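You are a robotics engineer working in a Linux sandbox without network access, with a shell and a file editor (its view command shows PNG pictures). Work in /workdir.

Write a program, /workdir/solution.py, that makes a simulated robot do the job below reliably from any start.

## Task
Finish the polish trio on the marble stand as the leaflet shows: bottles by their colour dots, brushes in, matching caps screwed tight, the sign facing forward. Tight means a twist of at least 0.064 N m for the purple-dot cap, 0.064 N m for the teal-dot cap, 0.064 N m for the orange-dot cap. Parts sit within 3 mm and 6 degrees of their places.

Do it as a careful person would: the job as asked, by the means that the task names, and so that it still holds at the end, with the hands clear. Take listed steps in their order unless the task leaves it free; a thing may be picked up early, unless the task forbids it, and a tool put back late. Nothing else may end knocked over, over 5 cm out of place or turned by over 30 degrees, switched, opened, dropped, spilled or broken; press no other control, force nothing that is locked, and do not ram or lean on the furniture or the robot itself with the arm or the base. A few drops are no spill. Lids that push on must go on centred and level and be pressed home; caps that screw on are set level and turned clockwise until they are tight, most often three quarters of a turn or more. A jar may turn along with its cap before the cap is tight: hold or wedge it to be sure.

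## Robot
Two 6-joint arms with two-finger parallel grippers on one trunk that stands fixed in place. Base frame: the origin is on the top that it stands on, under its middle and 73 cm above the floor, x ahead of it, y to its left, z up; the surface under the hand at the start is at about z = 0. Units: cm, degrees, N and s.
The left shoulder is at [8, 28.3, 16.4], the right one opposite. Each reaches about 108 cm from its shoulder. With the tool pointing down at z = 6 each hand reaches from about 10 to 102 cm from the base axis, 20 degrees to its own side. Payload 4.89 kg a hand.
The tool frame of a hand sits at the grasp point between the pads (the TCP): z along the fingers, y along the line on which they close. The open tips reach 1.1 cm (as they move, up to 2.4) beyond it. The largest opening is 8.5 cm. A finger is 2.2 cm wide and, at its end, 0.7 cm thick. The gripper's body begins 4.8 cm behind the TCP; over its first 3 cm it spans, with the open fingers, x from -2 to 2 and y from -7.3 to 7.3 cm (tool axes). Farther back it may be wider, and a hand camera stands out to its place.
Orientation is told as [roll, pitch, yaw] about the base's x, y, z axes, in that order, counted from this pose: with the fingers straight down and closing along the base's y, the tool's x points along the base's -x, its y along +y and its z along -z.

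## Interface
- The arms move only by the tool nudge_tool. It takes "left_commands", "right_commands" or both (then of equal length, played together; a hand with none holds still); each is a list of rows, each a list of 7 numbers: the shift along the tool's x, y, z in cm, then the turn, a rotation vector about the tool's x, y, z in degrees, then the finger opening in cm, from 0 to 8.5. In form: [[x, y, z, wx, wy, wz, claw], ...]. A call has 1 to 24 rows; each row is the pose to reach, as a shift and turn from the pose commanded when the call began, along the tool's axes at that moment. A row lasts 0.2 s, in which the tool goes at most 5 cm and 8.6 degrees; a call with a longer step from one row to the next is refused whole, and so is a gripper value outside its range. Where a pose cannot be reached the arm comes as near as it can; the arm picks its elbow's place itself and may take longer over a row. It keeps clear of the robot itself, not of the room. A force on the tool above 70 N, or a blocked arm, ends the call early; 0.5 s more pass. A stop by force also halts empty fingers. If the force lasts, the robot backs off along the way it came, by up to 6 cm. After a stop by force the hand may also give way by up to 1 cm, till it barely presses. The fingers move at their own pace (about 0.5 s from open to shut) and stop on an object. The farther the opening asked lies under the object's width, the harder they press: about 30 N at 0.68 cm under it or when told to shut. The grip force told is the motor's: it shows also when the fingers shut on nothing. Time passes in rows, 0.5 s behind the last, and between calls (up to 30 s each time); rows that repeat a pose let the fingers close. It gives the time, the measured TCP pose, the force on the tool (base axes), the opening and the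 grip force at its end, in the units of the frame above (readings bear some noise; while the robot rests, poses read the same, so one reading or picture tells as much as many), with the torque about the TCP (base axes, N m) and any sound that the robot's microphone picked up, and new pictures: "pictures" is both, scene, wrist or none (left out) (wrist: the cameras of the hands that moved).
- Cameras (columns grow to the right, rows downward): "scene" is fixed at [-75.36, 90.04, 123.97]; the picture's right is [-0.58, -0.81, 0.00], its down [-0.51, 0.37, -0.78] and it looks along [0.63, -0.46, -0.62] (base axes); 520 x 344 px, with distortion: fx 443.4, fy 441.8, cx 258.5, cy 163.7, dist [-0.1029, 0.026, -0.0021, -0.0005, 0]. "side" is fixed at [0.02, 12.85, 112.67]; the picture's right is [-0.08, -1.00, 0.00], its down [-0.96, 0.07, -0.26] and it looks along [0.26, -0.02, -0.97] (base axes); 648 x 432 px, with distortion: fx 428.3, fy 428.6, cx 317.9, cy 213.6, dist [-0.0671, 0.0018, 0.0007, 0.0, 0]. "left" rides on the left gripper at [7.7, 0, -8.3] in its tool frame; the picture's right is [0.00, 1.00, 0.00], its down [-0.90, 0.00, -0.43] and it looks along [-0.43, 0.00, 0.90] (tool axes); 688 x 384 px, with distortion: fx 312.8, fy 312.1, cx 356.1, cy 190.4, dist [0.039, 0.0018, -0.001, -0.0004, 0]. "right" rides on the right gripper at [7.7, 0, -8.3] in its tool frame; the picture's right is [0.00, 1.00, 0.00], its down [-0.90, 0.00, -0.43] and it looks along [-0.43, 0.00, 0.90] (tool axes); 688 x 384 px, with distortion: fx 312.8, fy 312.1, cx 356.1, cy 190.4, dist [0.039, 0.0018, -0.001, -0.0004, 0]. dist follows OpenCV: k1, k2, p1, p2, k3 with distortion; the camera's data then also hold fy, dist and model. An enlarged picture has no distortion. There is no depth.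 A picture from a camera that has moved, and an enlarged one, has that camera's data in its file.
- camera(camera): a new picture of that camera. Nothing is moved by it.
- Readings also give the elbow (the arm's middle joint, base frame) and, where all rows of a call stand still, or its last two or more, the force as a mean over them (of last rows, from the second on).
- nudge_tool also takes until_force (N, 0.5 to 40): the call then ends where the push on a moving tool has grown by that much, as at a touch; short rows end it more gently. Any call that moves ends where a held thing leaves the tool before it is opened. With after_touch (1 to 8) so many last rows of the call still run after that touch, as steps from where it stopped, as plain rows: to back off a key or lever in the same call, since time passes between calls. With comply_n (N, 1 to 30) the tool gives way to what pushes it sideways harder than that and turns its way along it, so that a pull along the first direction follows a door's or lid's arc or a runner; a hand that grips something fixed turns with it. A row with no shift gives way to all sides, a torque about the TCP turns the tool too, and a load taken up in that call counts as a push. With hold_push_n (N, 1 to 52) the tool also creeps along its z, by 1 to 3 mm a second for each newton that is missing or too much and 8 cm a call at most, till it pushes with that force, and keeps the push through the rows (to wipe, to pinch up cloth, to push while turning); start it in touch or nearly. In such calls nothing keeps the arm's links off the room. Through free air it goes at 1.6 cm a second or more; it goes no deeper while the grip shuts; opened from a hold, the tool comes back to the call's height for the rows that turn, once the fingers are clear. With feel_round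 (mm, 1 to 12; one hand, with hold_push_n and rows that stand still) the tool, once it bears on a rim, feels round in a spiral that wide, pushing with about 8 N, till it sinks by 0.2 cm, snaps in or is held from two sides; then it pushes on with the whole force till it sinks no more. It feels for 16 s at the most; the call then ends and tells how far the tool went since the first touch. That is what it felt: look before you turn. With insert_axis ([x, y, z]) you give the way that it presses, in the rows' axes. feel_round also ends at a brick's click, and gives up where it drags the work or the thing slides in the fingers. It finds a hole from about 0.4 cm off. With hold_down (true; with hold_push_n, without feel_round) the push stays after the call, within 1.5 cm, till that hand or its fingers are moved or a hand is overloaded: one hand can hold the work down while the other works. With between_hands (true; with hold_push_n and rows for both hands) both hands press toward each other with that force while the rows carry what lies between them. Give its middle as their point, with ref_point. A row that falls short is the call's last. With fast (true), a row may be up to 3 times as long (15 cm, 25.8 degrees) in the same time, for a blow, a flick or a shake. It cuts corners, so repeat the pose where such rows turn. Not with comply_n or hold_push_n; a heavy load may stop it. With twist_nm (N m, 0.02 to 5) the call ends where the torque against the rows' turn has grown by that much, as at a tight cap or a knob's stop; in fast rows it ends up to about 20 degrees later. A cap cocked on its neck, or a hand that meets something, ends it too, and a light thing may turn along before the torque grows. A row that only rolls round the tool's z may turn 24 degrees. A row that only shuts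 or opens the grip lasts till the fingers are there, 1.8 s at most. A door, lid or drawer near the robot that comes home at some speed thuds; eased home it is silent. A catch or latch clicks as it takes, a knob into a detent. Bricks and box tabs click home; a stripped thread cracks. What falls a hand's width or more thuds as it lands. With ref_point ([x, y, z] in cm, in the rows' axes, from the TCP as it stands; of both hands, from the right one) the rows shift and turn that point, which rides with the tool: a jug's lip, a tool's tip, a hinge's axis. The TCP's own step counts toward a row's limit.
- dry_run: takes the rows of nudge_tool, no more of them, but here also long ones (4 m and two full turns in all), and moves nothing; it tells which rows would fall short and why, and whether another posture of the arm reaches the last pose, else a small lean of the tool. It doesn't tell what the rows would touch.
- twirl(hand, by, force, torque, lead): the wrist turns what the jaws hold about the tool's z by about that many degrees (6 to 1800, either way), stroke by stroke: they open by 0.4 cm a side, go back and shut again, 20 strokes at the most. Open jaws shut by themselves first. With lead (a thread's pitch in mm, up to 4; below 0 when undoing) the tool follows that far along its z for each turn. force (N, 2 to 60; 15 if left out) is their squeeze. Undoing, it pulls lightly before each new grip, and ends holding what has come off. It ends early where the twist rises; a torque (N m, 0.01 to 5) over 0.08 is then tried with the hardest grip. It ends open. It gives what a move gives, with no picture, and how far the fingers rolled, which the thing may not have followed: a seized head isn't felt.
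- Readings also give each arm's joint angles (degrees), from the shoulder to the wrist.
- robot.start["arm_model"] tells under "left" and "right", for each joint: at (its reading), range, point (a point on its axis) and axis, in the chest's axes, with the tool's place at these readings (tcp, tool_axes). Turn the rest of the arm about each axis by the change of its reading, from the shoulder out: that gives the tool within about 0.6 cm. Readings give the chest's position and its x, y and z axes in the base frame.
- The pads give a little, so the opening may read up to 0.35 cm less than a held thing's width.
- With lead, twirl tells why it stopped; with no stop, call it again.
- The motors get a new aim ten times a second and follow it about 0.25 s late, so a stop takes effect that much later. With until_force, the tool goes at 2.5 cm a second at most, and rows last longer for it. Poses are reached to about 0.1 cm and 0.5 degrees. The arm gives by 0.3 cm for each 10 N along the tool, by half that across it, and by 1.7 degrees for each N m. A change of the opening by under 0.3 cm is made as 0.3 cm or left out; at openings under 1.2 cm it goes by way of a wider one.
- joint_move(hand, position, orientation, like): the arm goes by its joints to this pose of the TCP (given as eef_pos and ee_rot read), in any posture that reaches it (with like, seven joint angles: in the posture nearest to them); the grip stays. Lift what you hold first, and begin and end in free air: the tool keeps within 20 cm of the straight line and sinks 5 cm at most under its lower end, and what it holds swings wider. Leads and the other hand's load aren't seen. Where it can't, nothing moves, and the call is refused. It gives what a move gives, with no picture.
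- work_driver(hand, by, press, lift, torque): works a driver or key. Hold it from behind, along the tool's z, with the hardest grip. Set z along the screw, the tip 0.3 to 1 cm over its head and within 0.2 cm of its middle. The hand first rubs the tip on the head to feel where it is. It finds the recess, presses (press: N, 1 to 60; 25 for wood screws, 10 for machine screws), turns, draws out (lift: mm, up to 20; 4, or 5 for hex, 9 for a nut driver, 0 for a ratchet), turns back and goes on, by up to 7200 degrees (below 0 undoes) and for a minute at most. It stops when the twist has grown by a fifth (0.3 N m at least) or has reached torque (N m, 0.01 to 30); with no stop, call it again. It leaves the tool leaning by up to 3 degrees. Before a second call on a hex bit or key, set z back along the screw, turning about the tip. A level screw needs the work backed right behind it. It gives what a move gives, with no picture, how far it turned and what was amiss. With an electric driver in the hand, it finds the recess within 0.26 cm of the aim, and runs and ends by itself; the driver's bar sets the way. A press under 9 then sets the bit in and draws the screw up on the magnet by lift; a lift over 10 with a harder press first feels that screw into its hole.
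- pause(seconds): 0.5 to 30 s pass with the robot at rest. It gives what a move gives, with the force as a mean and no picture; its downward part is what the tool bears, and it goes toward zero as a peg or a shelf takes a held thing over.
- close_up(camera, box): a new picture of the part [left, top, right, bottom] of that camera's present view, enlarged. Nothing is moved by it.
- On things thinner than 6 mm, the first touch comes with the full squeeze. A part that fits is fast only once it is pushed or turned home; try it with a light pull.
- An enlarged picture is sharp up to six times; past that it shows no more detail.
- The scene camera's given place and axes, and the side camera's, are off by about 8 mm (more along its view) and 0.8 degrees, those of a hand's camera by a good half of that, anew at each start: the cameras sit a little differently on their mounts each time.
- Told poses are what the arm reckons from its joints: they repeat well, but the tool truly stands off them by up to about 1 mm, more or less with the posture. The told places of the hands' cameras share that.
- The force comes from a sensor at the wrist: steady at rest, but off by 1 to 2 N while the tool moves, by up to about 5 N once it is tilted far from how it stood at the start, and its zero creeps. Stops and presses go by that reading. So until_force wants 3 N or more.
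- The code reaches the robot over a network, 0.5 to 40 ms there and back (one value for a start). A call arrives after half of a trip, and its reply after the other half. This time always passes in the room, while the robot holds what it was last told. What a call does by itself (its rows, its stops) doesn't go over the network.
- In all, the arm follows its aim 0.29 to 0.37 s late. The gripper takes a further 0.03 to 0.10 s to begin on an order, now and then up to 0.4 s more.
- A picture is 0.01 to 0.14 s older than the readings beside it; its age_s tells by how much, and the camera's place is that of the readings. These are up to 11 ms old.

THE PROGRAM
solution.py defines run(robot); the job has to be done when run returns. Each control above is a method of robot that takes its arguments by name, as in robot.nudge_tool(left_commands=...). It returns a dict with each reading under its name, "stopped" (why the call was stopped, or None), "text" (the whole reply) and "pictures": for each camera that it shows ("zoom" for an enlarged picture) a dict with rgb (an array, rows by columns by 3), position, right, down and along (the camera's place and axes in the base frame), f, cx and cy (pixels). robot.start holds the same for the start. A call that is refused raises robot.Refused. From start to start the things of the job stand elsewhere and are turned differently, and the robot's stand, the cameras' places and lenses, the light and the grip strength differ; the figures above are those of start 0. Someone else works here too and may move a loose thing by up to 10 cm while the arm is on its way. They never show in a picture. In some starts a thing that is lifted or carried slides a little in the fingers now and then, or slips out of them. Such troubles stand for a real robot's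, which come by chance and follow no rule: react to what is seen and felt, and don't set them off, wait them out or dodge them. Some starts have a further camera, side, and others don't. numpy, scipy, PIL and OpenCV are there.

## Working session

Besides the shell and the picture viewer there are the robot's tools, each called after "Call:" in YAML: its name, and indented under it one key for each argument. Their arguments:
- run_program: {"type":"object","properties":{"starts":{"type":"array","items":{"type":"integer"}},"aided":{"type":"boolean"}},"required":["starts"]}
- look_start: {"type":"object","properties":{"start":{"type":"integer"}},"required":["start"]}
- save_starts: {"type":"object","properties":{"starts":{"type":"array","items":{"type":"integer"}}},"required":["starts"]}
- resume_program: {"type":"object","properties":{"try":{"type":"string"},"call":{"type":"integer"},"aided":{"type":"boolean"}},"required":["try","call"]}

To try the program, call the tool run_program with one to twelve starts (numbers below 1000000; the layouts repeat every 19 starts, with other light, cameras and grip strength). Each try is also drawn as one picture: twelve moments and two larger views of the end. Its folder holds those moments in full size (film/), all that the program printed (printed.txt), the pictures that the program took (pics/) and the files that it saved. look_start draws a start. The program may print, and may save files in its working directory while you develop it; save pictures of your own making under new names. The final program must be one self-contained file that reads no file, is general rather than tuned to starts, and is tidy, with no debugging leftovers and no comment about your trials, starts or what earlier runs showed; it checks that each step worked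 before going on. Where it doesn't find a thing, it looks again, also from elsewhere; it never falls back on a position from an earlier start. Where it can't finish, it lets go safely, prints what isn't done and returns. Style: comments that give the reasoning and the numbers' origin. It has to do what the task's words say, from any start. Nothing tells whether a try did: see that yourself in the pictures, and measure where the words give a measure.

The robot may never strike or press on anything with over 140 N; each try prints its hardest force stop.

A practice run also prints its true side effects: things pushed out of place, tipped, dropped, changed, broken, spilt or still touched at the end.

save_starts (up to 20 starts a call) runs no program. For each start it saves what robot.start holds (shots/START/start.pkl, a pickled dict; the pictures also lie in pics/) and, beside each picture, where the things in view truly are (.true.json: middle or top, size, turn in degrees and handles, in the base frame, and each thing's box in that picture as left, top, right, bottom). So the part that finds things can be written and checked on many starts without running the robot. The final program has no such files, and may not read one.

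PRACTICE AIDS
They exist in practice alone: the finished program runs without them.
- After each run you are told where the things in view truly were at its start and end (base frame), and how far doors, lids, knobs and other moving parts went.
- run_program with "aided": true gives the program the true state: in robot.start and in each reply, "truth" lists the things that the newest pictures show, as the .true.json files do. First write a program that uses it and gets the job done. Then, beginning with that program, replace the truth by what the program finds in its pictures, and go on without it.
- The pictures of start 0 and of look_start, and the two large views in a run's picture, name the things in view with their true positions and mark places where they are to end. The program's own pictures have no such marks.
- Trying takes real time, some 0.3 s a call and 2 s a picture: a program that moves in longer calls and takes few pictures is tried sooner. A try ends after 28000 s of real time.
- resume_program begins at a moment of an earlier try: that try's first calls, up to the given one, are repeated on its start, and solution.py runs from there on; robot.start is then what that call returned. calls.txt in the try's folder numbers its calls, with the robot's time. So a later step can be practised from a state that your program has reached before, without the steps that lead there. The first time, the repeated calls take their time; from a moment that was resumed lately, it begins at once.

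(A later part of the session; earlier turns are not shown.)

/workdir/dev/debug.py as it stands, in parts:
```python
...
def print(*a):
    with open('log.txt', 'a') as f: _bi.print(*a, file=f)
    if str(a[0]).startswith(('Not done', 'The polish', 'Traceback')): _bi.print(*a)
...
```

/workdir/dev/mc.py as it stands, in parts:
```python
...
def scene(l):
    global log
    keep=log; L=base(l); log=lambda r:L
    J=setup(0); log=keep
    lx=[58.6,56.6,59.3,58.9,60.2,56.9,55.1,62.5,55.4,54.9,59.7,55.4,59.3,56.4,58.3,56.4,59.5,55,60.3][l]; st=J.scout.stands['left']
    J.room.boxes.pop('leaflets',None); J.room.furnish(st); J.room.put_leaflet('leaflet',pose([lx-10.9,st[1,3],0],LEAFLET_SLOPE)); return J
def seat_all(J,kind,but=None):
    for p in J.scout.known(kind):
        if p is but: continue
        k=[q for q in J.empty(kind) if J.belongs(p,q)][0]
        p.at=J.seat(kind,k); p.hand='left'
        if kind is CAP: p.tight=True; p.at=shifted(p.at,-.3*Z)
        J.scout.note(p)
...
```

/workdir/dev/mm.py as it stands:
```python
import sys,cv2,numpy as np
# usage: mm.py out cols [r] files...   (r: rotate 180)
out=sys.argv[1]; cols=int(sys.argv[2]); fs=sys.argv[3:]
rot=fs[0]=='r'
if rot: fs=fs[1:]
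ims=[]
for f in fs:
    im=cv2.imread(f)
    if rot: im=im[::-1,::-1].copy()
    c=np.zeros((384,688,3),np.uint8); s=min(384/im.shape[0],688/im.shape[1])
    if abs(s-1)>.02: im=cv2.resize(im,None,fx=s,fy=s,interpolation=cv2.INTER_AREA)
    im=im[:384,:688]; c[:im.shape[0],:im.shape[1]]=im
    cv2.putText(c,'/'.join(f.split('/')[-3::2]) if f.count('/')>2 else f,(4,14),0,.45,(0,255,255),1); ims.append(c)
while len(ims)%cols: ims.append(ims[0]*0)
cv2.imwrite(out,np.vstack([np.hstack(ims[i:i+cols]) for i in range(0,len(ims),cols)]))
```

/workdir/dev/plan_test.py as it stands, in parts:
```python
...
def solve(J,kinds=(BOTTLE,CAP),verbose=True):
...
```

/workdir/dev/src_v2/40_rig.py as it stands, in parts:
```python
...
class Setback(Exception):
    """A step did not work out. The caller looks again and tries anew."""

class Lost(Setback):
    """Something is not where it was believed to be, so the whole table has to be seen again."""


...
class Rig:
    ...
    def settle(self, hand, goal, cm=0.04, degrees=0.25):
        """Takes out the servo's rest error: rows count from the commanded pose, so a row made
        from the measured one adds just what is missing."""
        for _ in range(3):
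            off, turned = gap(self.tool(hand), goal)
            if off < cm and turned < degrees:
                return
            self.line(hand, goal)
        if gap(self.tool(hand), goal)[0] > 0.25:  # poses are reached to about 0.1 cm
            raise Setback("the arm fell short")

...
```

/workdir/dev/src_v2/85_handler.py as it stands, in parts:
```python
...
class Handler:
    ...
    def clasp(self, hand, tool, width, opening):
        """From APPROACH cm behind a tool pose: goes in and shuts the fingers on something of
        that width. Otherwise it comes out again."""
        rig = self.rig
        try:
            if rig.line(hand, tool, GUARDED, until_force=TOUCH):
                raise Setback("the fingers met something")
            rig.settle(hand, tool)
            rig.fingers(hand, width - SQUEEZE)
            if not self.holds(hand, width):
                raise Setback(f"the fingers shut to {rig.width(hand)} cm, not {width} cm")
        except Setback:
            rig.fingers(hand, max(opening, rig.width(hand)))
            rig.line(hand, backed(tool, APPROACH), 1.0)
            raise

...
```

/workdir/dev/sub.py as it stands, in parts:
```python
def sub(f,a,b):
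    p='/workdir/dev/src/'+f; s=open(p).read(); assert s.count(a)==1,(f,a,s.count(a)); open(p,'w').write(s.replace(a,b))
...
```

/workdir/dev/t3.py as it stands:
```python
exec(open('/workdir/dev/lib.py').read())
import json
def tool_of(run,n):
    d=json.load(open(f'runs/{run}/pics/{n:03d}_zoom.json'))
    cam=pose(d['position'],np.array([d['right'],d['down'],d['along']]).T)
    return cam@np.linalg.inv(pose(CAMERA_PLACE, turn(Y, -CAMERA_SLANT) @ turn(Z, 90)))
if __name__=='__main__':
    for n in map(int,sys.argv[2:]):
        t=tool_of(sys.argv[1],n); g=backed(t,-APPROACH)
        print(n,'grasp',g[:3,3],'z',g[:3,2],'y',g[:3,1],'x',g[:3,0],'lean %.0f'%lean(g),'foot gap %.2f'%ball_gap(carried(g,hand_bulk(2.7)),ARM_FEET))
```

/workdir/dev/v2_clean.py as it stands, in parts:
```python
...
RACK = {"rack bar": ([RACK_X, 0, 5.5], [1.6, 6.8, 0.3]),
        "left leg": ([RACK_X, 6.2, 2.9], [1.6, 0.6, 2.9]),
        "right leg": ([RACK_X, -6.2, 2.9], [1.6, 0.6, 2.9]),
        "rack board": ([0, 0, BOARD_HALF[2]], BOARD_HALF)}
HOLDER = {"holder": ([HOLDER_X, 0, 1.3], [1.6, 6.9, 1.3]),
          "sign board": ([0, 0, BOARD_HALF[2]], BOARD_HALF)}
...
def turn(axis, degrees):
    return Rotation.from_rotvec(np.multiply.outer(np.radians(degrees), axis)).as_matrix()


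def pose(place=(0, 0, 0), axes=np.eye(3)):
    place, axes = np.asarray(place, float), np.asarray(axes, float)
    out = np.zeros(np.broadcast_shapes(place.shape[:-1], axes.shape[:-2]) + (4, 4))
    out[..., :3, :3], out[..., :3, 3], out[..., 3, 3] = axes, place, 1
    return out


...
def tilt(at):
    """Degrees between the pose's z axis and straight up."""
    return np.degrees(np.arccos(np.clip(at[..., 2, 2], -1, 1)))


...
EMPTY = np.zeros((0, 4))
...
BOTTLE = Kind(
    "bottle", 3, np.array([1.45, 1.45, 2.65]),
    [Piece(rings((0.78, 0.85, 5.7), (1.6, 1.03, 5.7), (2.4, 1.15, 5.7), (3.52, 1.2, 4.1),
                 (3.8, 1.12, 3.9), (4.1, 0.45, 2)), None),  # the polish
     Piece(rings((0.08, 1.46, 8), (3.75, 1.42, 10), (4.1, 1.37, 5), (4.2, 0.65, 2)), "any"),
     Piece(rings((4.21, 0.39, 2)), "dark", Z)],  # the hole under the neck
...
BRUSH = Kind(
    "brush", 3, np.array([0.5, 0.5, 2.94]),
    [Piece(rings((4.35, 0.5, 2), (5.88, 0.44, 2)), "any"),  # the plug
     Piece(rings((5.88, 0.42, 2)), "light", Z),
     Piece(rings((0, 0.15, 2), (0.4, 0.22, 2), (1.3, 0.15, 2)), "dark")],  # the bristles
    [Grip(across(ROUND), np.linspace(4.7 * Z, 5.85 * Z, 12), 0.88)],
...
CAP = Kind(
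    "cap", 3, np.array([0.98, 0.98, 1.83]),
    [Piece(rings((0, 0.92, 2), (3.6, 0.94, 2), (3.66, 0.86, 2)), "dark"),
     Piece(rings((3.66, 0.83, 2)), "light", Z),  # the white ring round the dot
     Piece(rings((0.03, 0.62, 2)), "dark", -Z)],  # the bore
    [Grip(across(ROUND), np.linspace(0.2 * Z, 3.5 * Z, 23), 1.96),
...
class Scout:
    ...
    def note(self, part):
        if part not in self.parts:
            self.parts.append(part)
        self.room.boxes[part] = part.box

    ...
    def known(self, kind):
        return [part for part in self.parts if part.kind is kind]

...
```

```bash
cd /workdir; cat dev/src/50_view.py dev/src/55_stand.py dev/src/60_survey.py dev/src/65_fit.py
```

```text
# ---------------------------------------------------------------------------------------------
# Pictures. Only the hands' cameras are used: they come close and can be calibrated on the spot.
# ---------------------------------------------------------------------------------------------
def ramp(value, low, high):
    return np.clip((value - low) / (high - low), 0, 1).astype(np.float32)


class Eye:
    """What is learnt about a hand's camera: how it sits on its mount, and its colour cast."""

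    def __init__(self):
        self.error = pose()
        self.white = np.ones(3)

    def balance(self, views):
        """Most of what a wide view shows is the grey table."""
        rgb = np.concatenate([view.rgb[::4, ::4].reshape(-1, 3) for view in views]).astype(float)
        rgb = rgb[(rgb.min(1) > 70) & (rgb.max(1) < 235)]
        self.white = np.median(rgb / rgb.mean(1, keepdims=True), 0)


class View:
    """A picture without distortion, its camera, and the layers that are made from it."""

    def __init__(self, picture, eye):
        self.eye, self.rgb, self.layers = eye, picture["rgb"], {}
        self.told = pose(picture["position"],
                         np.stack([picture[axis] for axis in ("right", "down", "along")], 1))
        self.focal = np.array([picture["f"], picture.get("fy", picture["f"])])
        self.centre = np.array([picture["cx"], picture["cy"]])
        self.open = np.zeros(self.rgb.shape[:2], np.uint8)  # 1 where nothing known is in the way
        self.open[4:-4, 4:-4] = 1
        self.boxes = []  # known things that may hide some of what the picture was taken for
        if "dist" in picture:
            lens = np.vstack([np.c_[np.diag(self.focal), self.centre], Z])
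            self.rgb, self.open = (cv2.undistort(image, lens, np.asarray(picture["dist"], float))
                                   for image in (self.rgb, self.open))

    @property
    def camera(self):
        return self.told @ self.eye.error

    def local(self, points):
        camera = self.camera
        return (points - camera[:3, 3]) @ camera[:3, :3]

    def project(self, points):
        local = self.local(points)
        return self.centre + self.focal * local[..., :2] / np.maximum(local[..., 2:], 0.5)

    def on_level(self, pixels, z):
        """Where the rays through the pixels meet the height z."""
        camera = self.camera
        rays = np.c_[(pixels - self.centre) / self.focal, np.ones(len(pixels))] @ camera[:3, :3].T
        return camera[:3, 3] + rays * (z - camera[2, 3]) / rays[:, 2:]

    def cover(self, mask, bulk):
        """Clears the mask where the convex hull of some balls shows."""
        depth = self.local(bulk[:, :3])[:, 2]
        ahead = depth > bulk[:, 3] + 0.5
        if ahead.any():
            rim = turn(Z, np.arange(0, 360, 30))[:, :, 0] @ self.camera[:3, :3].T
            points = (bulk[ahead, None, :3] + 1.1 * bulk[ahead, None, 3:] * rim).reshape(-1, 3)
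            hull = cv2.convexHull(self.project(points).round().astype(np.int32))
            cv2.fillConvexPoly(mask, hull, 0)

    def cover_robot(self, tool, opening, links):
        """The robot's black fingers and feet must not pass for caps."""
        for finger in finger_bulk(opening):
            self.cover(self.open, carried(tool, finger + [0, 0, 0, 0.15]))
        for ball in np.concatenate([links, MAST]):
            self.cover(self.open, ball[None])
        self.cover(self.open, corners(*MAST_BRACKET))

    def layer(self, name):
        """How much each pixel looks like a kind of surface: 0 or less is not at all, 1 fully."""
        if name not in self.layers:
            rgb = cv2.GaussianBlur((self.rgb / self.eye.white).astype(np.float32), (0, 0), 0.7)
            red, green, blue = np.moveaxis(rgb / (rgb.sum(2, keepdims=True) + 25), 2, 0)
            # Brightness counts against the picture's lighter parts, as the exposure is automatic.
            light = np.log((rgb.max(2) + 4) / np.percentile(rgb[::4, ::4].max(2), 80))
            # A paint's share of red, green or blue leads by about 0.25; wood lies between grey
            # and orange.
            layer = {
                "purple": lambda: 4 * np.minimum(blue - green, 3 * (red - green)),
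                "teal": lambda: 5 * (np.minimum(green, blue) - red),
                "orange": lambda: 5 * np.minimum(red - 1.75 * green + 0.75 * blue, red - blue),
                "wood": lambda: 25 * np.min([green - blue, 2 * (red - green),
                                             0.1 + 2 * green - red - blue], 0) - 0.75,
                "gaudy": lambda: 12 * np.ptp([red, green, blue], axis=0) - 1,
                "dark": lambda: -light / 2 - 0.25,
                "light": lambda: light / 2 + 1,
                "lines": lambda: 6 * (cv2.GaussianBlur(light, (0, 0), 2) - light),
                "any": lambda: np.log(rgb + 10),
            }[name]()
            self.layers[name] = (np.minimum(layer, 1) if name in COLOURS else layer).astype("f4")
        return self.layers[name]

    @staticmethod
    def sample(layer, pixels):
        rows = np.atleast_2d(pixels[..., 0]).shape
        values = cv2.remap(layer.astype("f4", copy=False), pixels.reshape(rows + (2,)).astype("f4"),
                           None, cv2.INTER_LINEAR)
        return values.reshape(pixels.shape[:-1] + layer.shape[2:])


def vote(views, name, points, masks=None):
    """A layer's mean at some points, over the views that have them in sight. Only where a thing
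    really is do all the views agree. One view alone counts for less."""
    total = count = 0
    for view, mask in zip(views, masks or [view.open for view in views]):
        pixels = view.project(points)
        seen = view.sample(mask, pixels)
        total = total + seen * ramp(view.sample(view.layer(name), pixels), 0.1, 1)
        count = count + seen
    return total / np.maximum(count, 1.5)


# ---------------------------------------------------------------------------------------------
# The stand. Its three dots give its pose, and they are the target that calibrates the cameras.
# ---------------------------------------------------------------------------------------------
DOTS = np.array([[DOT_X, y, 2 * STAND_HALF[2]] for y in (-DOT_PITCH, 0, DOT_PITCH)])


def spots(view, colour):
    """Pixels of the middles of all round blobs of a dot's size."""
    layer = view.layer(colour) * view.open
    # Cutting at half of the nearby peak finds the true rim of pale and strong dots alike.
    peak = cv2.dilate(layer, np.ones((int(view.focal[0] / 50) * 2 + 1,) * 2, np.uint8))
    labels = ndimage.label((layer > peak / 2) & (peak > 0.2))[0]
    found = []
    for label, box in enumerate(ndimage.find_objects(labels), 1):
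        rows, columns = np.nonzero(ndimage.binary_fill_holes(labels[box] == label))
        pixels = np.c_[columns + box[1].start, rows + box[0].start]
        if len(pixels) > 12:
            # An even disc's points scatter by half its radius in every direction.
            scatter = np.cov(view.on_level(pixels, DOTS[0, 2])[:, :2].T)
            radii = 2 * np.sqrt(np.abs(np.linalg.eigvalsh(scatter))) / DOT_RADIUS
            if 0.65 < radii[0] and radii[1] < min(1.35, 1.25 * radii[0]):
                found.append(pixels.mean(0))
    return found


def stand_under(places):
    """The stand's pose for the places of its dots, from the robot's right to its left."""
    return pose(places.mean(0), turn(Z, heading(places[2] - places[0]) - 90)) @ pose(-DOTS[1])


def find_dots(view):
    """Three dots in a row, from the robot's right to its left: colours, pixels, the stand's
    pose. None if the view does not show them. The leaflet's drawn dots have another pitch."""
    best, least = None, 0.8  # a camera 2 cm off along its view scales the row by a tenth
    for pixels in itertools.product(*[spots(view, colour) for colour in COLOURS]):
        places = view.on_level(np.array(pixels), DOTS[0, 2])
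        order = np.argsort(places[:, 1])
        stand = stand_under(places[order])
        misfit = np.abs(placed(stand, DOTS) - places[order]).max()
        if misfit < least:
            best, least = ([COLOURS[i] for i in order], np.array(pixels)[order], stand), misfit
    return best


def calibrate(eye, sightings):
    """Fits the camera's seat on its mount and the stand's pose to (view, dot pixels) pairs from
    several sides. Returns the stand's pose and the largest misfit in cm."""
    def stand_at(values):
        return pose(values[6:9], turn(Z, values[9]))

    def misfits(values):
        eye.error = pose(values[:3], Rotation.from_rotvec(values[3:6], degrees=True).as_matrix())
        dots = placed(stand_at(values), DOTS)
        return np.concatenate([(view.project(dots) - pixels) * view.local(dots)[:, 2:] / view.focal
                               for view, pixels in sightings]).ravel()

    # Weak priors: the mount is off by about 0.5 cm and 0.5 degrees, the table is at z = 0, and
    # a dot is measured to 0.02 cm.
    weights = 0.02 / np.array([0.7] * 6 + [np.inf, np.inf, 0.1, np.inf])
    view, pixels = sightings[0]
    guess = np.r_[np.zeros(6), view.on_level(pixels, DOTS[0, 2])[1] - DOTS[1], 0]
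    values = least_squares(lambda v: np.r_[misfits(v), weights * v], guess,
                           loss="soft_l1", f_scale=0.04).x
    return stand_at(values), np.abs(misfits(values)).max()


# ---------------------------------------------------------------------------------------------
# The table as a whole, from wide views: the boards, and likely places of the parts.
# ---------------------------------------------------------------------------------------------
def find_boards(views):
    """Poses of the two wooden boards: rectangles of wood with no wood round them."""
    wood = vote(views, "wood", MAP + Z * 2 * BOARD_HALF[2])
    offsets = grid(*[np.arange(-56, 57) * CELL] * 2, [0]).reshape(113, 113, 3)
    yaws, scores = np.arange(-90, 90, 1.5), []
    for yaw in yaws:
        beyond = (np.abs(offsets @ turn(Z, yaw)) - BOARD_HALF)[..., :2].max(-1)
        inside = ramp(-beyond, -CELL / 2, CELL / 2)
        border = ramp(-beyond, -1 - CELL / 2, -1 + CELL / 2) - inside
        scores.append(cv2.filter2D(wood, -1, inside / inside.sum() - border / border.sum(),
                                   borderType=cv2.BORDER_CONSTANT))
    best, which = np.max(scores, 0), np.argmax(scores, 0)
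    boards = []
    for _ in range(2):
        cell = np.unravel_index(best.argmax(), best.shape)
        if best[cell] > 0.55:  # a bare board would score 1
            boards.append(pose(MAP[cell], turn(Z, yaws[which[cell]])))
            best[np.linalg.norm(MAP - MAP[cell], axis=-1) < 2 * BOARD_HALF[1] - 1] = 0
    return boards


def find_leaflet(views, stand):
    """The pose of the leaflet's face, good to 1 cm. Only there do its printed lines fall together
    in all the views."""
    faces = stand @ pose(np.outer(np.arange(11, 25, 0.5), X)[:, None],
                         turn(Z, np.arange(-10.5, 11, 1.5)) @ LEAFLET_SLOPE)
    points = grid([0], np.arange(-25, 25, 0.6), np.arange(1, 25, 0.6))
    return max(faces.reshape(-1, 4, 4),
               key=lambda face: np.mean(vote(views, "lines", placed(face, points)) ** 3))


def rack_evidence(views, board):
    """Three white plugs with wood between them, at the end of the board that x points to."""
    row = grid([RACK_X], np.arange(-2, 3) * RACK_PITCH / 2, [6.7])
    shifts = grid(*[np.arange(-0.6, 0.7, 0.2)] * 2, [0])
    wood = vote(views, "wood", placed(board, row + shifts[:, None]))
    return (wood[:, 1::2].mean(1) - wood[:, ::2].mean(1)).max()


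def sign_evidence(views, sign):
    """The dark print, in the views that look at the front of a sign with this pose."""
    front = [view for view in views if (view.camera[:3, 3] - sign[:3, 3]) @ sign[:3, 0] < -5]
    face = placed(sign, grid([0], np.arange(-5, 6), np.arange(3, 11.5)))
    return np.mean(vote(front, "dark", face))


def brush_homes(rack):
    return list(rack @ pose(grid([RACK_X], np.arange(-1, 2) * RACK_PITCH, [RACK_BRUSH_Z])))


def sign_homes(holder):
    return list(holder @ pose([HOLDER_X, 0, 2 * BOARD_HALF[2]], turn(Z, [0, 180])))


def blobs(views, layer, z, blur):
    """A map of how much spots of about that size (cm) stand out in a layer at the height z."""
    votes = vote(views, layer, MAP + z * Z)
    return (ndimage.gaussian_filter(votes, blur / CELL)
            - ndimage.gaussian_filter(votes, 3.5 * blur / CELL))


def clues(views, kind, colour):
    """Maps of the evidence for a loose part, each with the pose that the part would have about
    a cell. It may lie or stand on the table, a board or the stand."""
    def standing(middle):
        return pose(Z * (middle - kind.half[2]))

    if kind is BOTTLE:  # the polish, at the heights that its middle may have
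        for z in (1.5, 2.4, 3.2, 4.2):
            yield blobs(views, colour, z, 0.7), standing(z)
    if kind is CAP:  # the black body, or the dot on top of one that stands
        for z in (1.0, 1.6, 3.8):
            yield blobs(views, "dark", z, 0.55), standing(z)
        for dot, z in itertools.product(COLOURS, (3.7, 4.3)):
            yield blobs(views, dot, z, 0.25), standing(z - 1.8)


def likely_poses(views, kind, colour, stand):
    """Rough poses that a loose part may have: clear ones first, and of those the ones near the
    stand, as the other job's coloured things lie further off."""
    best, poses = np.zeros(MAP.shape[:2]), pose(MAP)
    for evidence, at in clues(views, kind, colour):
        better = evidence > best
        best[better], poses[better] = evidence[better], shifted(at, MAP[better])
    peaks = (best == ndimage.maximum_filter(best, int(3.5 / CELL))) & (best > 0.15)
    far = np.linalg.norm(MAP[peaks] - stand[:3, 3], axis=1)
    return poses[peaks][np.argsort(far / 200 - np.minimum(best[peaks], 0.5))]


# ---------------------------------------------------------------------------------------------
# Exact poses. A part is a few convex pieces; its pose is moved till their outlines lie on the
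# edges in all of its pictures.
# ---------------------------------------------------------------------------------------------
# A piece: its corner points, the layer in which it stands out, and, for a flat one, the way it
# faces.
Piece = namedtuple("Piece", "points layer facing", defaults=[None])
ANY_MOTION = np.eye(6)  # columns: shifts along and turns about the base's axes
LEVEL_MOTION = ANY_MOTION[:, [0, 1, 2, 5]]


def rings(*sections):
    """Points round (height, half width, squareness) sections; a squareness of 2 is a circle."""
    ways = turn(Z, np.arange(0, 360, 9))[:, :, 0]
    return np.concatenate([half * ways / np.linalg.norm(ways, power, axis=1)[:, None] + z * Z
                           for z, half, power in sections])


def outline(view, at, piece, spacing):
    """Points along a piece's outline: in the base frame, as pixels, and outward pixel steps that
    are 1 cm long at the part."""
    points = placed(at, piece.points)
    sight = unit(view.camera[:3, 3] - points[0])
    if piece.facing is not None and sight @ at[:3, :3] @ piece.facing < 0.25:
        return None
    pixels = view.project(points)
    loop = cv2.convexHull(pixels.astype(np.float32), returnPoints=False)[:, 0]
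    loop = np.r_[loop, loop[0]]
    sides = np.diff(pixels[loop], axis=0)
    scale = view.focal[0] / max(view.local(points.mean(0))[2], 3)
    way = np.r_[0, np.cumsum(np.linalg.norm(sides, axis=1))] / scale
    marks = np.arange(way[-1] / 100, way[-1], spacing)
    on = np.stack([np.interp(marks, way, column) for column in points[loop].T], 1)
    outward = unit(sides[np.searchsorted(way, marks) - 1]) @ [[0, -scale], [scale, 0]]
    pixels = view.project(on)
    seen = view.sample(view.open, pixels) > 0.99
    for box, half in view.boxes:  # a little smaller than they are, as the part may touch them
        seen &= ~box_blocks(view.camera[:3, 3], on, box, half - 0.1)
    return (on[seen], pixels[seen], outward[seen]) if seen.any() else None


def steps(view, piece, pixels, outward, reach, count):
    """How much the layer falls across the outline, at count places from -reach to reach cm."""
    width = 4  # samples on either side of a place
    offsets = (np.arange(count + 2 * width - 1) - (count + 2 * width - 2) / 2) * 2 * reach / count
    profile = view.sample(view.layer(piece.layer),
                          pixels[:, None] + offsets[:, None] * outward[:, None])
    means = np.lib.stride_tricks.sliding_window_view(profile, width, axis=1).mean(-1)
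    fall = means[:, :-width] - means[:, width:]
    return np.linalg.norm(fall, axis=2) if piece.layer == "any" else fall  # glass: any change


def refine(views, pieces, at, reaches, motions=ANY_MOTION):
    """One round for each reach (cm): finds the edge near every outline point, and moves the pose
    onto those edges by robust least squares."""
    count = 21
    places = np.arange(count) - count // 2
    for reach in reaches:
        pivot = placed(at, pieces[0].points).mean(0)
        rows, misses, weights = [np.zeros((0, 6))], [[]], [[]]
        for view, piece in itertools.product(views, pieces):
            found = outline(view, at, piece, max(0.15, reach / 2))
            if found:
                points, pixels, outward = found
                fall = np.maximum(steps(view, piece, pixels, outward, reach, count), 0)
                favour = (fall * np.exp(-(places / count * 2) ** 2)) ** 3 + 1e-12
                favour *= np.abs(places - places[favour.argmax(1), None]) < 4
                misses.append(favour @ places / favour.sum(1) * 2 * reach / count)
                weights.append(np.minimum(fall.max(1), 0.5))
                normal = unit(outward)
                normal = np.c_[normal, -np.sum(normal * (pixels - view.centre) / view.focal, 1)]
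                normal = normal @ view.camera[:3, :3].T
                rows.append(np.c_[normal, np.cross(points - pivot, normal)])
        rows, misses, weights = np.vstack(rows) @ motions, np.hstack(misses), np.hstack(weights)
        move = np.zeros(motions.shape[1])
        for scale in reach * np.array([1, 0.5, 0.25, 0.25]):
            weighted = rows.T * weights / (1 + ((misses - rows @ move) / scale) ** 2) ** 2
            move = np.linalg.solve(weighted @ rows + 0.05 * np.eye(len(move)), weighted @ misses)
        move = motions @ move
        swing = Rotation.from_rotvec(move[3:]).as_matrix()
        at = pose(pivot + move[:3] + swing @ (at[:3, 3] - pivot), swing @ at[:3, :3])
    return at


def match(views, pieces, at, slack=0.1):
    """The share of the outlines that lies within slack (cm) of an edge."""
    shares = [[]]
    for view, piece in itertools.product(views, pieces):
        found = outline(view, at, piece, 0.15)
        if found:
            fall = steps(view, piece, *found[1:], slack, 7)
            shares.append(ramp(fall.max(1), 0.03, 0.2))
    shares = np.hstack(shares)
    return shares.sum() / max(len(shares), 20)


# The reaches of the rounds, from the error of a wide view down to two pixels of a close one.
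COARSE, FINE = (1.0, 0.8, 0.6, 0.5, 0.4), (0.4, 0.3, 0.25, 0.2, 0.15, 0.15)


def best_fit(views, pieces, guesses, motions=ANY_MOTION):
    """Refines all guesses roughly, and the best of them and the first guess itself finely. Glare
    can pull a rough fit over, so each guess is also tried with its tilt kept."""
    rough = [refine(views, pieces[:1], at, COARSE, kept)
             for at in guesses for kept in (motions, LEVEL_MOTION)]
    rough.sort(key=lambda at: -match(views, pieces, at, 0.15))
    return max((refine(views, pieces, at, FINE, motions) for at in [guesses[0], *rough[:6]]),
               key=lambda at: match(views, pieces, at))
```

```bash
cd /workdir; cat > dev/noise.py <<'EOF'
# planner on each layout's caps with measuring noise; usage: noise.py LAYOUTS.. ; env N, EMPTY
import sys as _s, os
_a=_s.argv[1:]; _s.argv=['x']
exec(open('/workdir/dev/mc.py').read())
def noisy(l,seed):
    r=np.random.default_rng(seed); J=scene(l)
    for names in (RACK,HOLDER):
        b=J.room.boxes[list(names)[-1]][0]; m=b@pose([*r.normal(0,.1,2),0],turn(Z,r.normal(0,.6)))@np.linalg.inv(b)
        for n in names: J.room.boxes[n]=(m@J.room.boxes[n][0],J.room.boxes[n][1])
    for p in J.scout.known(CAP)+J.scout.known(BOTTLE):
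        b=pose(p.middle); p.at=b@pose(r.normal(0,.04,3),Rotation.from_rotvec(r.normal(0,1.2,3)*[tilt(p.at)>5,tilt(p.at)>5,1],degrees=True).as_matrix())@np.linalg.inv(b)@p.at; J.scout.note(p)
    return J
if _a:
  for l in map(int,_a):
    for seed in range(int(os.environ.get('N',4))):
        J=noisy(l,seed)
        if os.environ.get('BOT'): print(l,seed,' | '.join(solve(J,(BOTTLE,))),flush=True); continue
        seat_all(J,BOTTLE); seat_all(J,BRUSH)
        print(l,seed,' | '.join(solve(J,(CAP,))),flush=True)
EOF
(N=6 python3 dev/noise.py 1 0 > /tmp/n1.txt 2>&1 &  N=6 python3 dev/noise.py 7 9 > /tmp/n2.txt 2>&1; wait); cat /tmp/n1.txt /tmp/n2.txt
```

```text
Still running in the background as job /tmp/bash_jobs.1000/c0a1278b6cc7 (pid 11399).
```

```bash
cat /tmp/n1.txt /tmp/n2.txt
```

```text
1 0 capt:stanl 36/53 o2.0 4s | capt:seatl 0/0 o2.0 2s | capo:stanl 39/52 o2.0 3s | capo:seatl 0/0 o2.0 2s | capp:lay l 16/0 o2.0 side0.5 16s | capp:stanl 45/45 o2.0 4s | capp:seatl 0/0 o2.0 2s
1 1 capt:stanl 38/53 o2.0 3s | capt:seatl 0/0 o2.0 1s | capo:stanl 45/45 o2.0 3s | capo:seatl 0/0 o2.0 2s | capp:stanl 33/60 o0.7 side0.5 6s | capp:seatl 0/0 o2.0 2s
1 2 capt:stanl 37/53 o2.0 3s | capt:seatl 0/0 o2.0 1s | capo:stanl 46/45 o2.0 3s | capo:seatl 0/0 o2.0 2s | capp:stanl 25/60 o0.7 side0.5 5s | capp:seatl 0/0 o2.0 2s
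1 3 capt:stanl 34/60 o2.0 2s | capt:seatl 0/0 o2.0 1s | capo:stanl 39/52 o2.0 3s | capo:seatl 0/0 o2.0 2s | capp:stanl 46/37 o0.7 side0.5 5s | capp:seatl 0/0 o2.0 2s
1 4 capt:stanl 38/53 o2.0 3s | capt:seatl 0/0 o2.0 1s | capo:stanl 35/52 o2.0 3s | capo:seatl 0/0 o2.0 2s | capp:lay l 18/0 o2.0 side0.5 17s | capp:stanl 45/45 o2.0 4s | capp:seatl 0/0 o2.0 2s
1 5 capt:stanl 32/60 o2.0 3s | capt:seatl 0/0 o2.0 1s | capo:stanl 40/52 o2.0 3s | capo:seatl 0/0 o2.0 2s | capp:lay l 17/0 o2.0 side0.5 16s | capp:stanl 45/45 o2.0 4s | capp:seatl 0/0 o2.0 2s
0 0 capt:seatl 0/0 o2.0 1s | capp:lay l 2/0 o2.0 side0.5 14s | capp:stanl 45/45 o2.0 4s | capp:seatl 0/0 o2.0 2s | capo:lay l 3/0 o2.0 8s | capo:stanl 60/30 o2.0 4s | capo:seatl 0/0 o2.0 2s
0 1 capt:seatl 0/0 o2.0 1s | capp:lay l 0/0 o2.0 side0.5 15s | capp:stanl 45/45 o2.0 4s | capp:seatl 0/0 o2.0 1s | capo:lay l 1/0 o2.0 9s | capo:stanl 60/30 o2.0 4s | capo:seatl 0/0 o2.0 1s
0 2 capt:seatl 0/0 o2.0 1s | capp:lay l 2/0 o2.0 side0.5 14s | capp:stanl 45/45 o2.0 4s | capp:seatl 0/0 o2.0 1s | capo:lay l 1/0 o2.0 9s | capo:stanl 60/30 o2.0 5s | capo:seatl 0/0 o2.0 2s
0 3 capt:seatl 0/0 o2.0 1s | capp:lay l 11/0 o1.2 side0.5 15s | capp:stanl 45/45 o2.0 4s | capp:seatl 0/0 o2.0 2s | capo:lay l 3/0 o2.0 9s | capo:stanl 60/30 o2.0 5s | capo:seatl 0/0 o2.0 2s
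0 4 capt:seatl 0/0 o2.0 1s | capp:lay l 1/0 o2.0 side0.5 15s | capp:stanl 45/45 o2.0 4s | capp:seatl 0/0 o2.0 2s | capo:lay l 0/0 o2.0 9s | capo:stanl 60/30 o2.0 5s | capo:seatl 0/0 o2.0 2s
0 5 capt:seatl 0/0 o2.0 1s | capp:lay l 2/0 o2.0 side0.5 15s | capp:stanl 45/45 o2.0 5s | capp:seatl 0/0 o2.0 1s | capo:lay l 1/0 o2.0 9s | capo:stanl 60/30 o2.0 4s | capo:seatl 0/0 o2.0 2s
7 0 capt:stanl 46/45 o2.0 10s | capt:seatl 0/0 o2.0 2s | capp:lay l 2/0 o2.0 side0.5 14s | capp:stanr 30/60 o2.0 4s | capp:seatr 0/0 o2.0 2s | capo:lay l 1/0 o2.0 10s | capo:stanl 60/30 o2.0 5s | capo:seatl 0/0 o2.0 2s
7 1 capt:stanl 29/60 o2.0 9s | capt:seatl 0/0 o2.0 2s | capp:lay l 1/0 o2.0 side0.5 13s | capp:stanr 30/60 o2.0 4s | capp:seatr 0/0 o2.0 2s | capo:lay l 1/0 o2.0 10s | capo:stanl 60/30 o2.0 5s | capo:seatl 0/0 o2.0 2s
7 2 capt:stanl 30/60 o2.0 10s | capt:seatl 0/0 o2.0 2s | capp:lay l 2/0 o2.0 side0.5 14s | capp:stanr 30/60 o2.0 4s | capp:seatr 0/0 o2.0 2s | capo:lay l 1/0 o2.0 10s | capo:stanl 60/30 o2.0 5s | capo:seatl 0/0 o2.0 2s
7 3 capt:stanl 29/60 o2.0 9s | capt:seatl 0/0 o2.0 2s | capp:lay l 19/0 o2.0 side0.5 13s | capp:stanr 30/60 o2.0 3s | capp:seatr 0/0 o2.0 2s | capo:lay l 1/0 o2.0 10s | capo:stanl 60/30 o2.0 4s | capo:seatl 0/0 o2.0 2s
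7 4 capt:stanl 38/52 o2.0 9s | capt:seatl 0/0 o2.0 2s | capp:lay l 1/0 o2.0 side0.5 14s | capp:stanr 30/60 o2.0 3s | capp:seatr 0/0 o2.0 2s | capo:lay l 4/0 o2.0 9s | capo:stanl 45/45 o2.0 5s | capo:seatl 0/0 o2.0 2s
7 5 capo:stanr 28/60 o2.0 5s | capo:seatr 0/0 o2.0 2s | capt:stanl 38/52 o2.0 8s | capt:seatl 0/0 o2.0 2s | capp:lay l 2/0 o2.0 side0.5 13s | capp:stanr 30/60 o2.0 4s | capp:seatr 0/0 o2.0 2s
9 0 capo:lay l 10/8 o2.0 12s | capo:stanl 30/60 o2.0 4s | capo:seatl 0/0 o2.0 1s | capt:lay l 15/0 o2.0 16s | capt:stanr 45/45 o2.0 10s | capt:seatr 0/0 o2.0 2s | capp:lay l 2/0 o2.0 9s | capp:stanl 45/45 o2.0 4s | capp:seatl 0/0 o2.0 2s
9 1 capo:lay l 15/0 o2.0 13s | capo:stanl 30/60 o2.0 4s | capo:seatl 0/0 o2.0 1s | capt:lay l 14/0 o2.0 15s | capt:stanr 45/45 o2.0 10s | capt:seatr 0/0 o2.0 2s | capp:lay l 1/0 o2.0 9s | capp:stanl 45/45 o2.0 4s | capp:seatl 0/0 o2.0 2s
9 2 capo:lay l 16/0 o2.0 13s | capo:stanl 30/60 o2.0 4s | capo:seatl 0/0 o2.0 2s | capt:lay l 15/0 o2.0 24s | capt:stanr 45/45 o2.0 14s | capt:seatr 0/0 o2.0 2s | capp:lay l 0/0 o2.0 10s | capp:stanl 45/45 o2.0 4s | capp:seatl 0/0 o2.0 2s
9 3 capo:lay l 11/0 o2.0 15s | capo:stanl 30/60 o2.0 4s | capo:seatl 0/0 o2.0 2s | capt:lay l 16/0 o2.0 17s | capt:stanr 45/45 o2.0 11s | capt:seatr 0/0 o2.0 2s | capp:lay l 2/0 o2.0 9s | capp:stanl 45/45 o2.0 5s | capp:seatl 0/0 o2.0 2s
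```

```bash
cd /workdir; cat > dev/seq.py <<'EOF'
import sys,os
run=sys.argv[1]; a,b=(int(sys.argv[2]),int(sys.argv[3])) if len(sys.argv)>2 else (0,9999)
calls=[l.split() for l in open(f'/workdir/runs/{run}/calls.txt')]
pics=iter(sorted([f for f in os.listdir(f'/workdir/runs/{run}/pics') if f.endswith('png') and not f.startswith('000')],key=lambda f:int(f.split('_')[0])))
t=0; out=[]
for c in calls:
    dt=float(c[1])-t; t=float(c[1])
    s=f"[{c[0]}:{next(pics).split('_')[0]}{'C' if c[3]=='camera' else ''}]" if c[3] in('camera','close_up') else f"{dt:.1f}" if c[3]=='nudge_tool' else c[3]+f"({dt:.0f})"
    if a<=int(c[0])<=b: out.append(s)
print(' '.join(out))
EOF
python3 dev/seq.py 032_start1026 130 520
```

```text
[130:160] 3.1 [132:162] 5.4 [134:165] 5.2 [136:167] 2.4 5.0 [139:170] 5.5 0.9 0.9 0.9 2.0 4.2 2.6 4.1 0.8 0.9 0.9 5.7 1.3 1.9 2.0 [155:188] 3.1 [157:191] 5.4 [159:193] 16.3 4.7 [162:197] 3.2 [164:199] 5.3 [166:201] 3.2 [168:203] 10.2 2.3 [171:207] 5.5 0.9 0.9 0.9 5.9 3.9 2.5 2.3 0.9 0.8 0.9 5.5 5.5 2.2 1.3 2.1 1.9 [189:227] 3.3 [191:229] 5.6 [193:231] 13.3 [195:234] 3.4 [197:236] 3.3 [199:238] 3.6 [201:240] 10.3 5.5 1.9 [205:245] 5.6 0.9 0.8 1.3 3.9 2.4 2.3 0.9 0.8 0.9 5.5 5.5 2.1 1.3 1.9 1.9 [222:263] 3.4 [224:265] 2.9 [226:267] 12.3 [228:270] 3.1 [230:272] 3.4 [232:274] 3.0 [234:276] 9.8 3.3 [237:279] 5.6 0.9 0.8 0.9 1.3 3.9 2.5 2.3 0.9 0.9 0.9 2.9 17.3 2.5 2.5 2.5 0.9 0.9 0.9 5.4 5.5 2.7 1.2 2.1 2.0 [263:307] 3.1 [265:310] 5.4 [267:312] 11.8 [269:314] 9.5 4.7 [272:317] 5.6 0.9 0.9 0.9 1.2 3.9 2.8 2.2 0.9 0.9 0.9 3.0 17.3 2.7 2.3 2.5 0.9 0.9 0.8 5.5 5.5 2.3 1.3 2.1 1.5 [298:345] 3.3 [300:347] 3.4 [302:349] 13.0 5.7 0.9 [306:354] 3.1 [308:356] 5.4 [310:358] 3.5 [312:360] 9.3 4.7 [315:363] 5.6 0.9 0.9 0.8 1.3 3.9 3.5 2.5 0.9 0.9 0.9 5.5 5.5 2.3 1.3 1.8 2.2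 [333:382] 3.1 [335:384] 5.4 [337:387] 4.7 [339:389] 2.6 4.8 [342:392] 5.5 0.9 0.9 0.9 1.9 3.9 2.3 2.3 0.9 0.9 0.9 5.5 2.8 twirl(38) 1.0 1.9 2.4 [360:411] 3.3 [362:413] 5.4 [364:415] 26.0 2.6 [367:418] 5.5 0.9 0.9 0.8 2.0 0.9 1.1 4.1 3.1 5.5 1.1 0.9 0.8 0.9 2.9 1.2 1.9 1.6 [386:438] 3.3 [388:440] 3.2 [390:442] 11.1 5.6 2.5 [394:447] 5.5 0.9 0.9 0.9 2.0 4.3 4.9 5.5 1.3 0.9 0.8 0.9 2.9 1.3 2.1 2.2 [411:464] 3.3 [413:466] 3.1 [415:468] 5.2 [417:470] 3.0 5.6 1.4 [421:475] 5.5 0.9 0.9 0.9 1.9 4.3 2.5 2.3 0.9 0.9 0.9 5.5 2.4 twirl(39) 1.1 2.0 2.0 [439:494] 3.2 [441:496] 5.3 [443:498] 17.9 3.7 [446:501] 5.5 0.9 0.9 0.9 1.9 4.3 2.9 5.5 1.3 2.8 1.5 1.9 1.5 [460:516] 3.3 [462:518] 2.8 [464:520] 10.7 5.2 [467:523] 5.5 0.9 0.9 0.9 2.2 4.3 4.3 5.5 1.1 0.9 0.9 0.9 2.6 1.3 1.9 1.5 [484:541] 3.2 [486:543] 5.3 [488:545] 6.1 [490:547] 2.9 2.2 [493:550] 5.5 0.9 0.9 0.9 2.0 4.0 1.9 2.5 5.5 2.1 twirl(38) 1.1 1.9 2.3 [508:566] 3.2 [510:568] 5.3 [512:570] 2.7 [514:572] 5.5 1.7 [517:575] 2.0 [519:577] 1.5
```

```bash
cd /workdir; P=runs/032_start1026/pics; python3 dev/mm.py dev/a.png 3 $P/272_zoom.png $P/274_zoom.png $P/276_zoom.png $P/279_zoom.png $P/307_zoom.png $P/310_zoom.png $P/314_zoom.png $P/317_zoom.png $P/345_zoom.png $P/360_zoom.png $P/363_zoom.png $P/382_zoom.png; python3 dev/t3.py 032_start1026 207 245 279 317 363
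```

```text
207 grasp [ 38.12 -29.75   8.69] z [-0.    0.01 -1.  ] y [-0.    1.    0.01] x [-1. -0.  0.] lean 0 foot gap 20.47
245 grasp [ 37.74 -25.63   8.71] z [ 0.  0. -1.] y [0. 1. 0.] x [-1.  0. -0.] lean 0 foot gap 22.08
279 grasp [ 37.55 -21.45   8.79] z [-0.  0. -1.] y [ 0.97  0.26 -0.  ] x [-0.26  0.97  0.  ] lean 1 foot gap 25.78
317 grasp [ 37.64 -21.54   8.72] z [ 0. -0. -1.] y [-0.97 -0.26  0.  ] x [ 0.26 -0.97  0.  ] lean 0 foot gap 25.76
363 grasp [ 37.49 -21.49   8.75] z [-0. -0. -1.] y [-0.26  0.96 -0.  ] x [-0.96 -0.26  0.  ] lean 0 foot gap 23.19
```

View /workdir/dev/a.png

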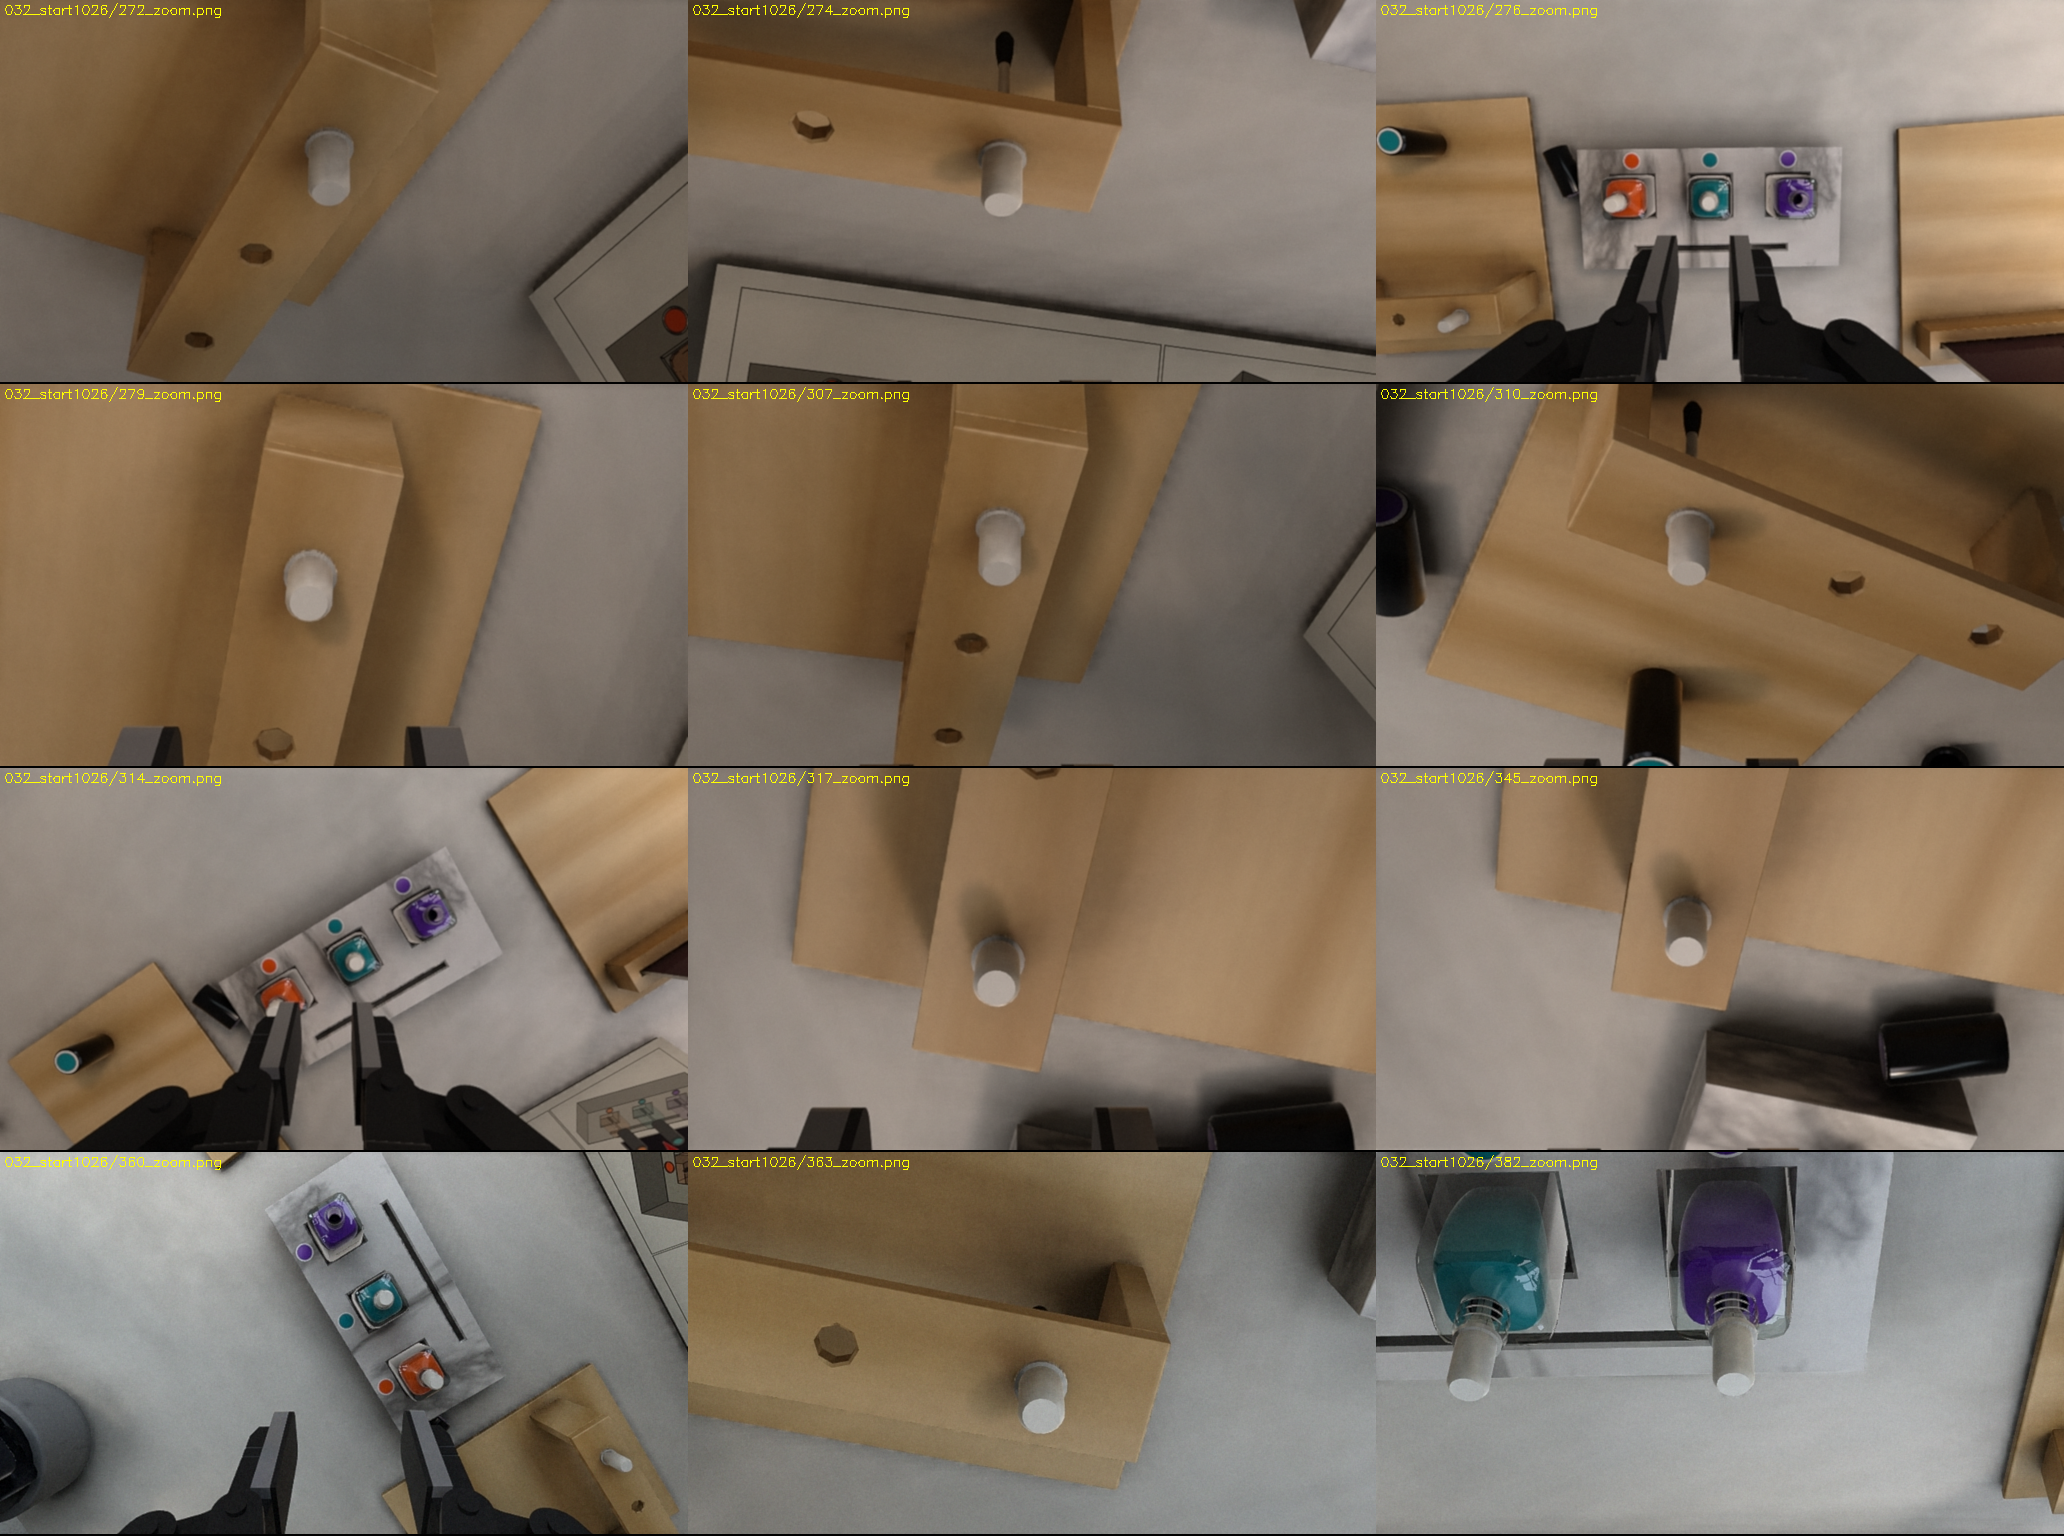

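```bash
cd /workdir/dev; cat sub.py; cat > /tmp/e.py <<'EOF'
exec(open('sub.py').read())
sub('src/40_rig.py','''class Lost(Setback):''','''class Barred(Setback):
    """The hand did not get somewhere, and the same move would end the same way."""


class Lost(Setback):''')
sub('src/40_rig.py','raise Setback("the arm fell short")','raise Barred("the arm fell short")')
sub('src/85_handler.py','raise Setback("the fingers met something")','raise Barred("the fingers met something")')
EOF
python3 /tmp/e.py; grep -n "Barred" src/*.py
```

```text
def sub(f,a,b):
    p='/workdir/dev/src/'+f; s=open(p).read(); assert s.count(a)==1,(f,a,s.count(a)); open(p,'w').write(s.replace(a,b))
def cut(f,a,z,b):
    """replace from a up to (not including) z"""
    p='/workdir/dev/src/'+f; s=open(p).read(); assert s.count(a)==1,(f,a,s.count(a)); i=s.index(a); j=len(s) if z is None else s.index(z,i+1); open(p,'w').write(s[:i]+b+s[j:])Traceback (most recent call last):
  File "/tmp/e.py", line 2, in <module>
    sub('src/40_rig.py','''class Lost(Setback):''','''class Barred(Setback):
    ~~~^^^^^^^^^^^^^^^^^^^^^^^^^^^^^^^^^^^^^^^^^^^^^^^^^^^^^^^^^^^^^^^^^^^^^
        """The hand did not get somewhere, and the same move would end the same way."""
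        ^^^^^^^^^^^^^^^^^^^^^^^^^^^^^^^^^^^^^^^^^^^^^^^^^^^^^^^^^^^^^^^^^^^^^^^^^^^^^^^
    
    
    
    
    class Lost(Setback):''')
    ^^^^^^^^^^^^^^^^^^^^^^^^
  File "<string>", line 2, in sub
FileNotFoundError: [Errno 2] No such file or directory: '/workdir/dev/src/src/40_rig.py'
```

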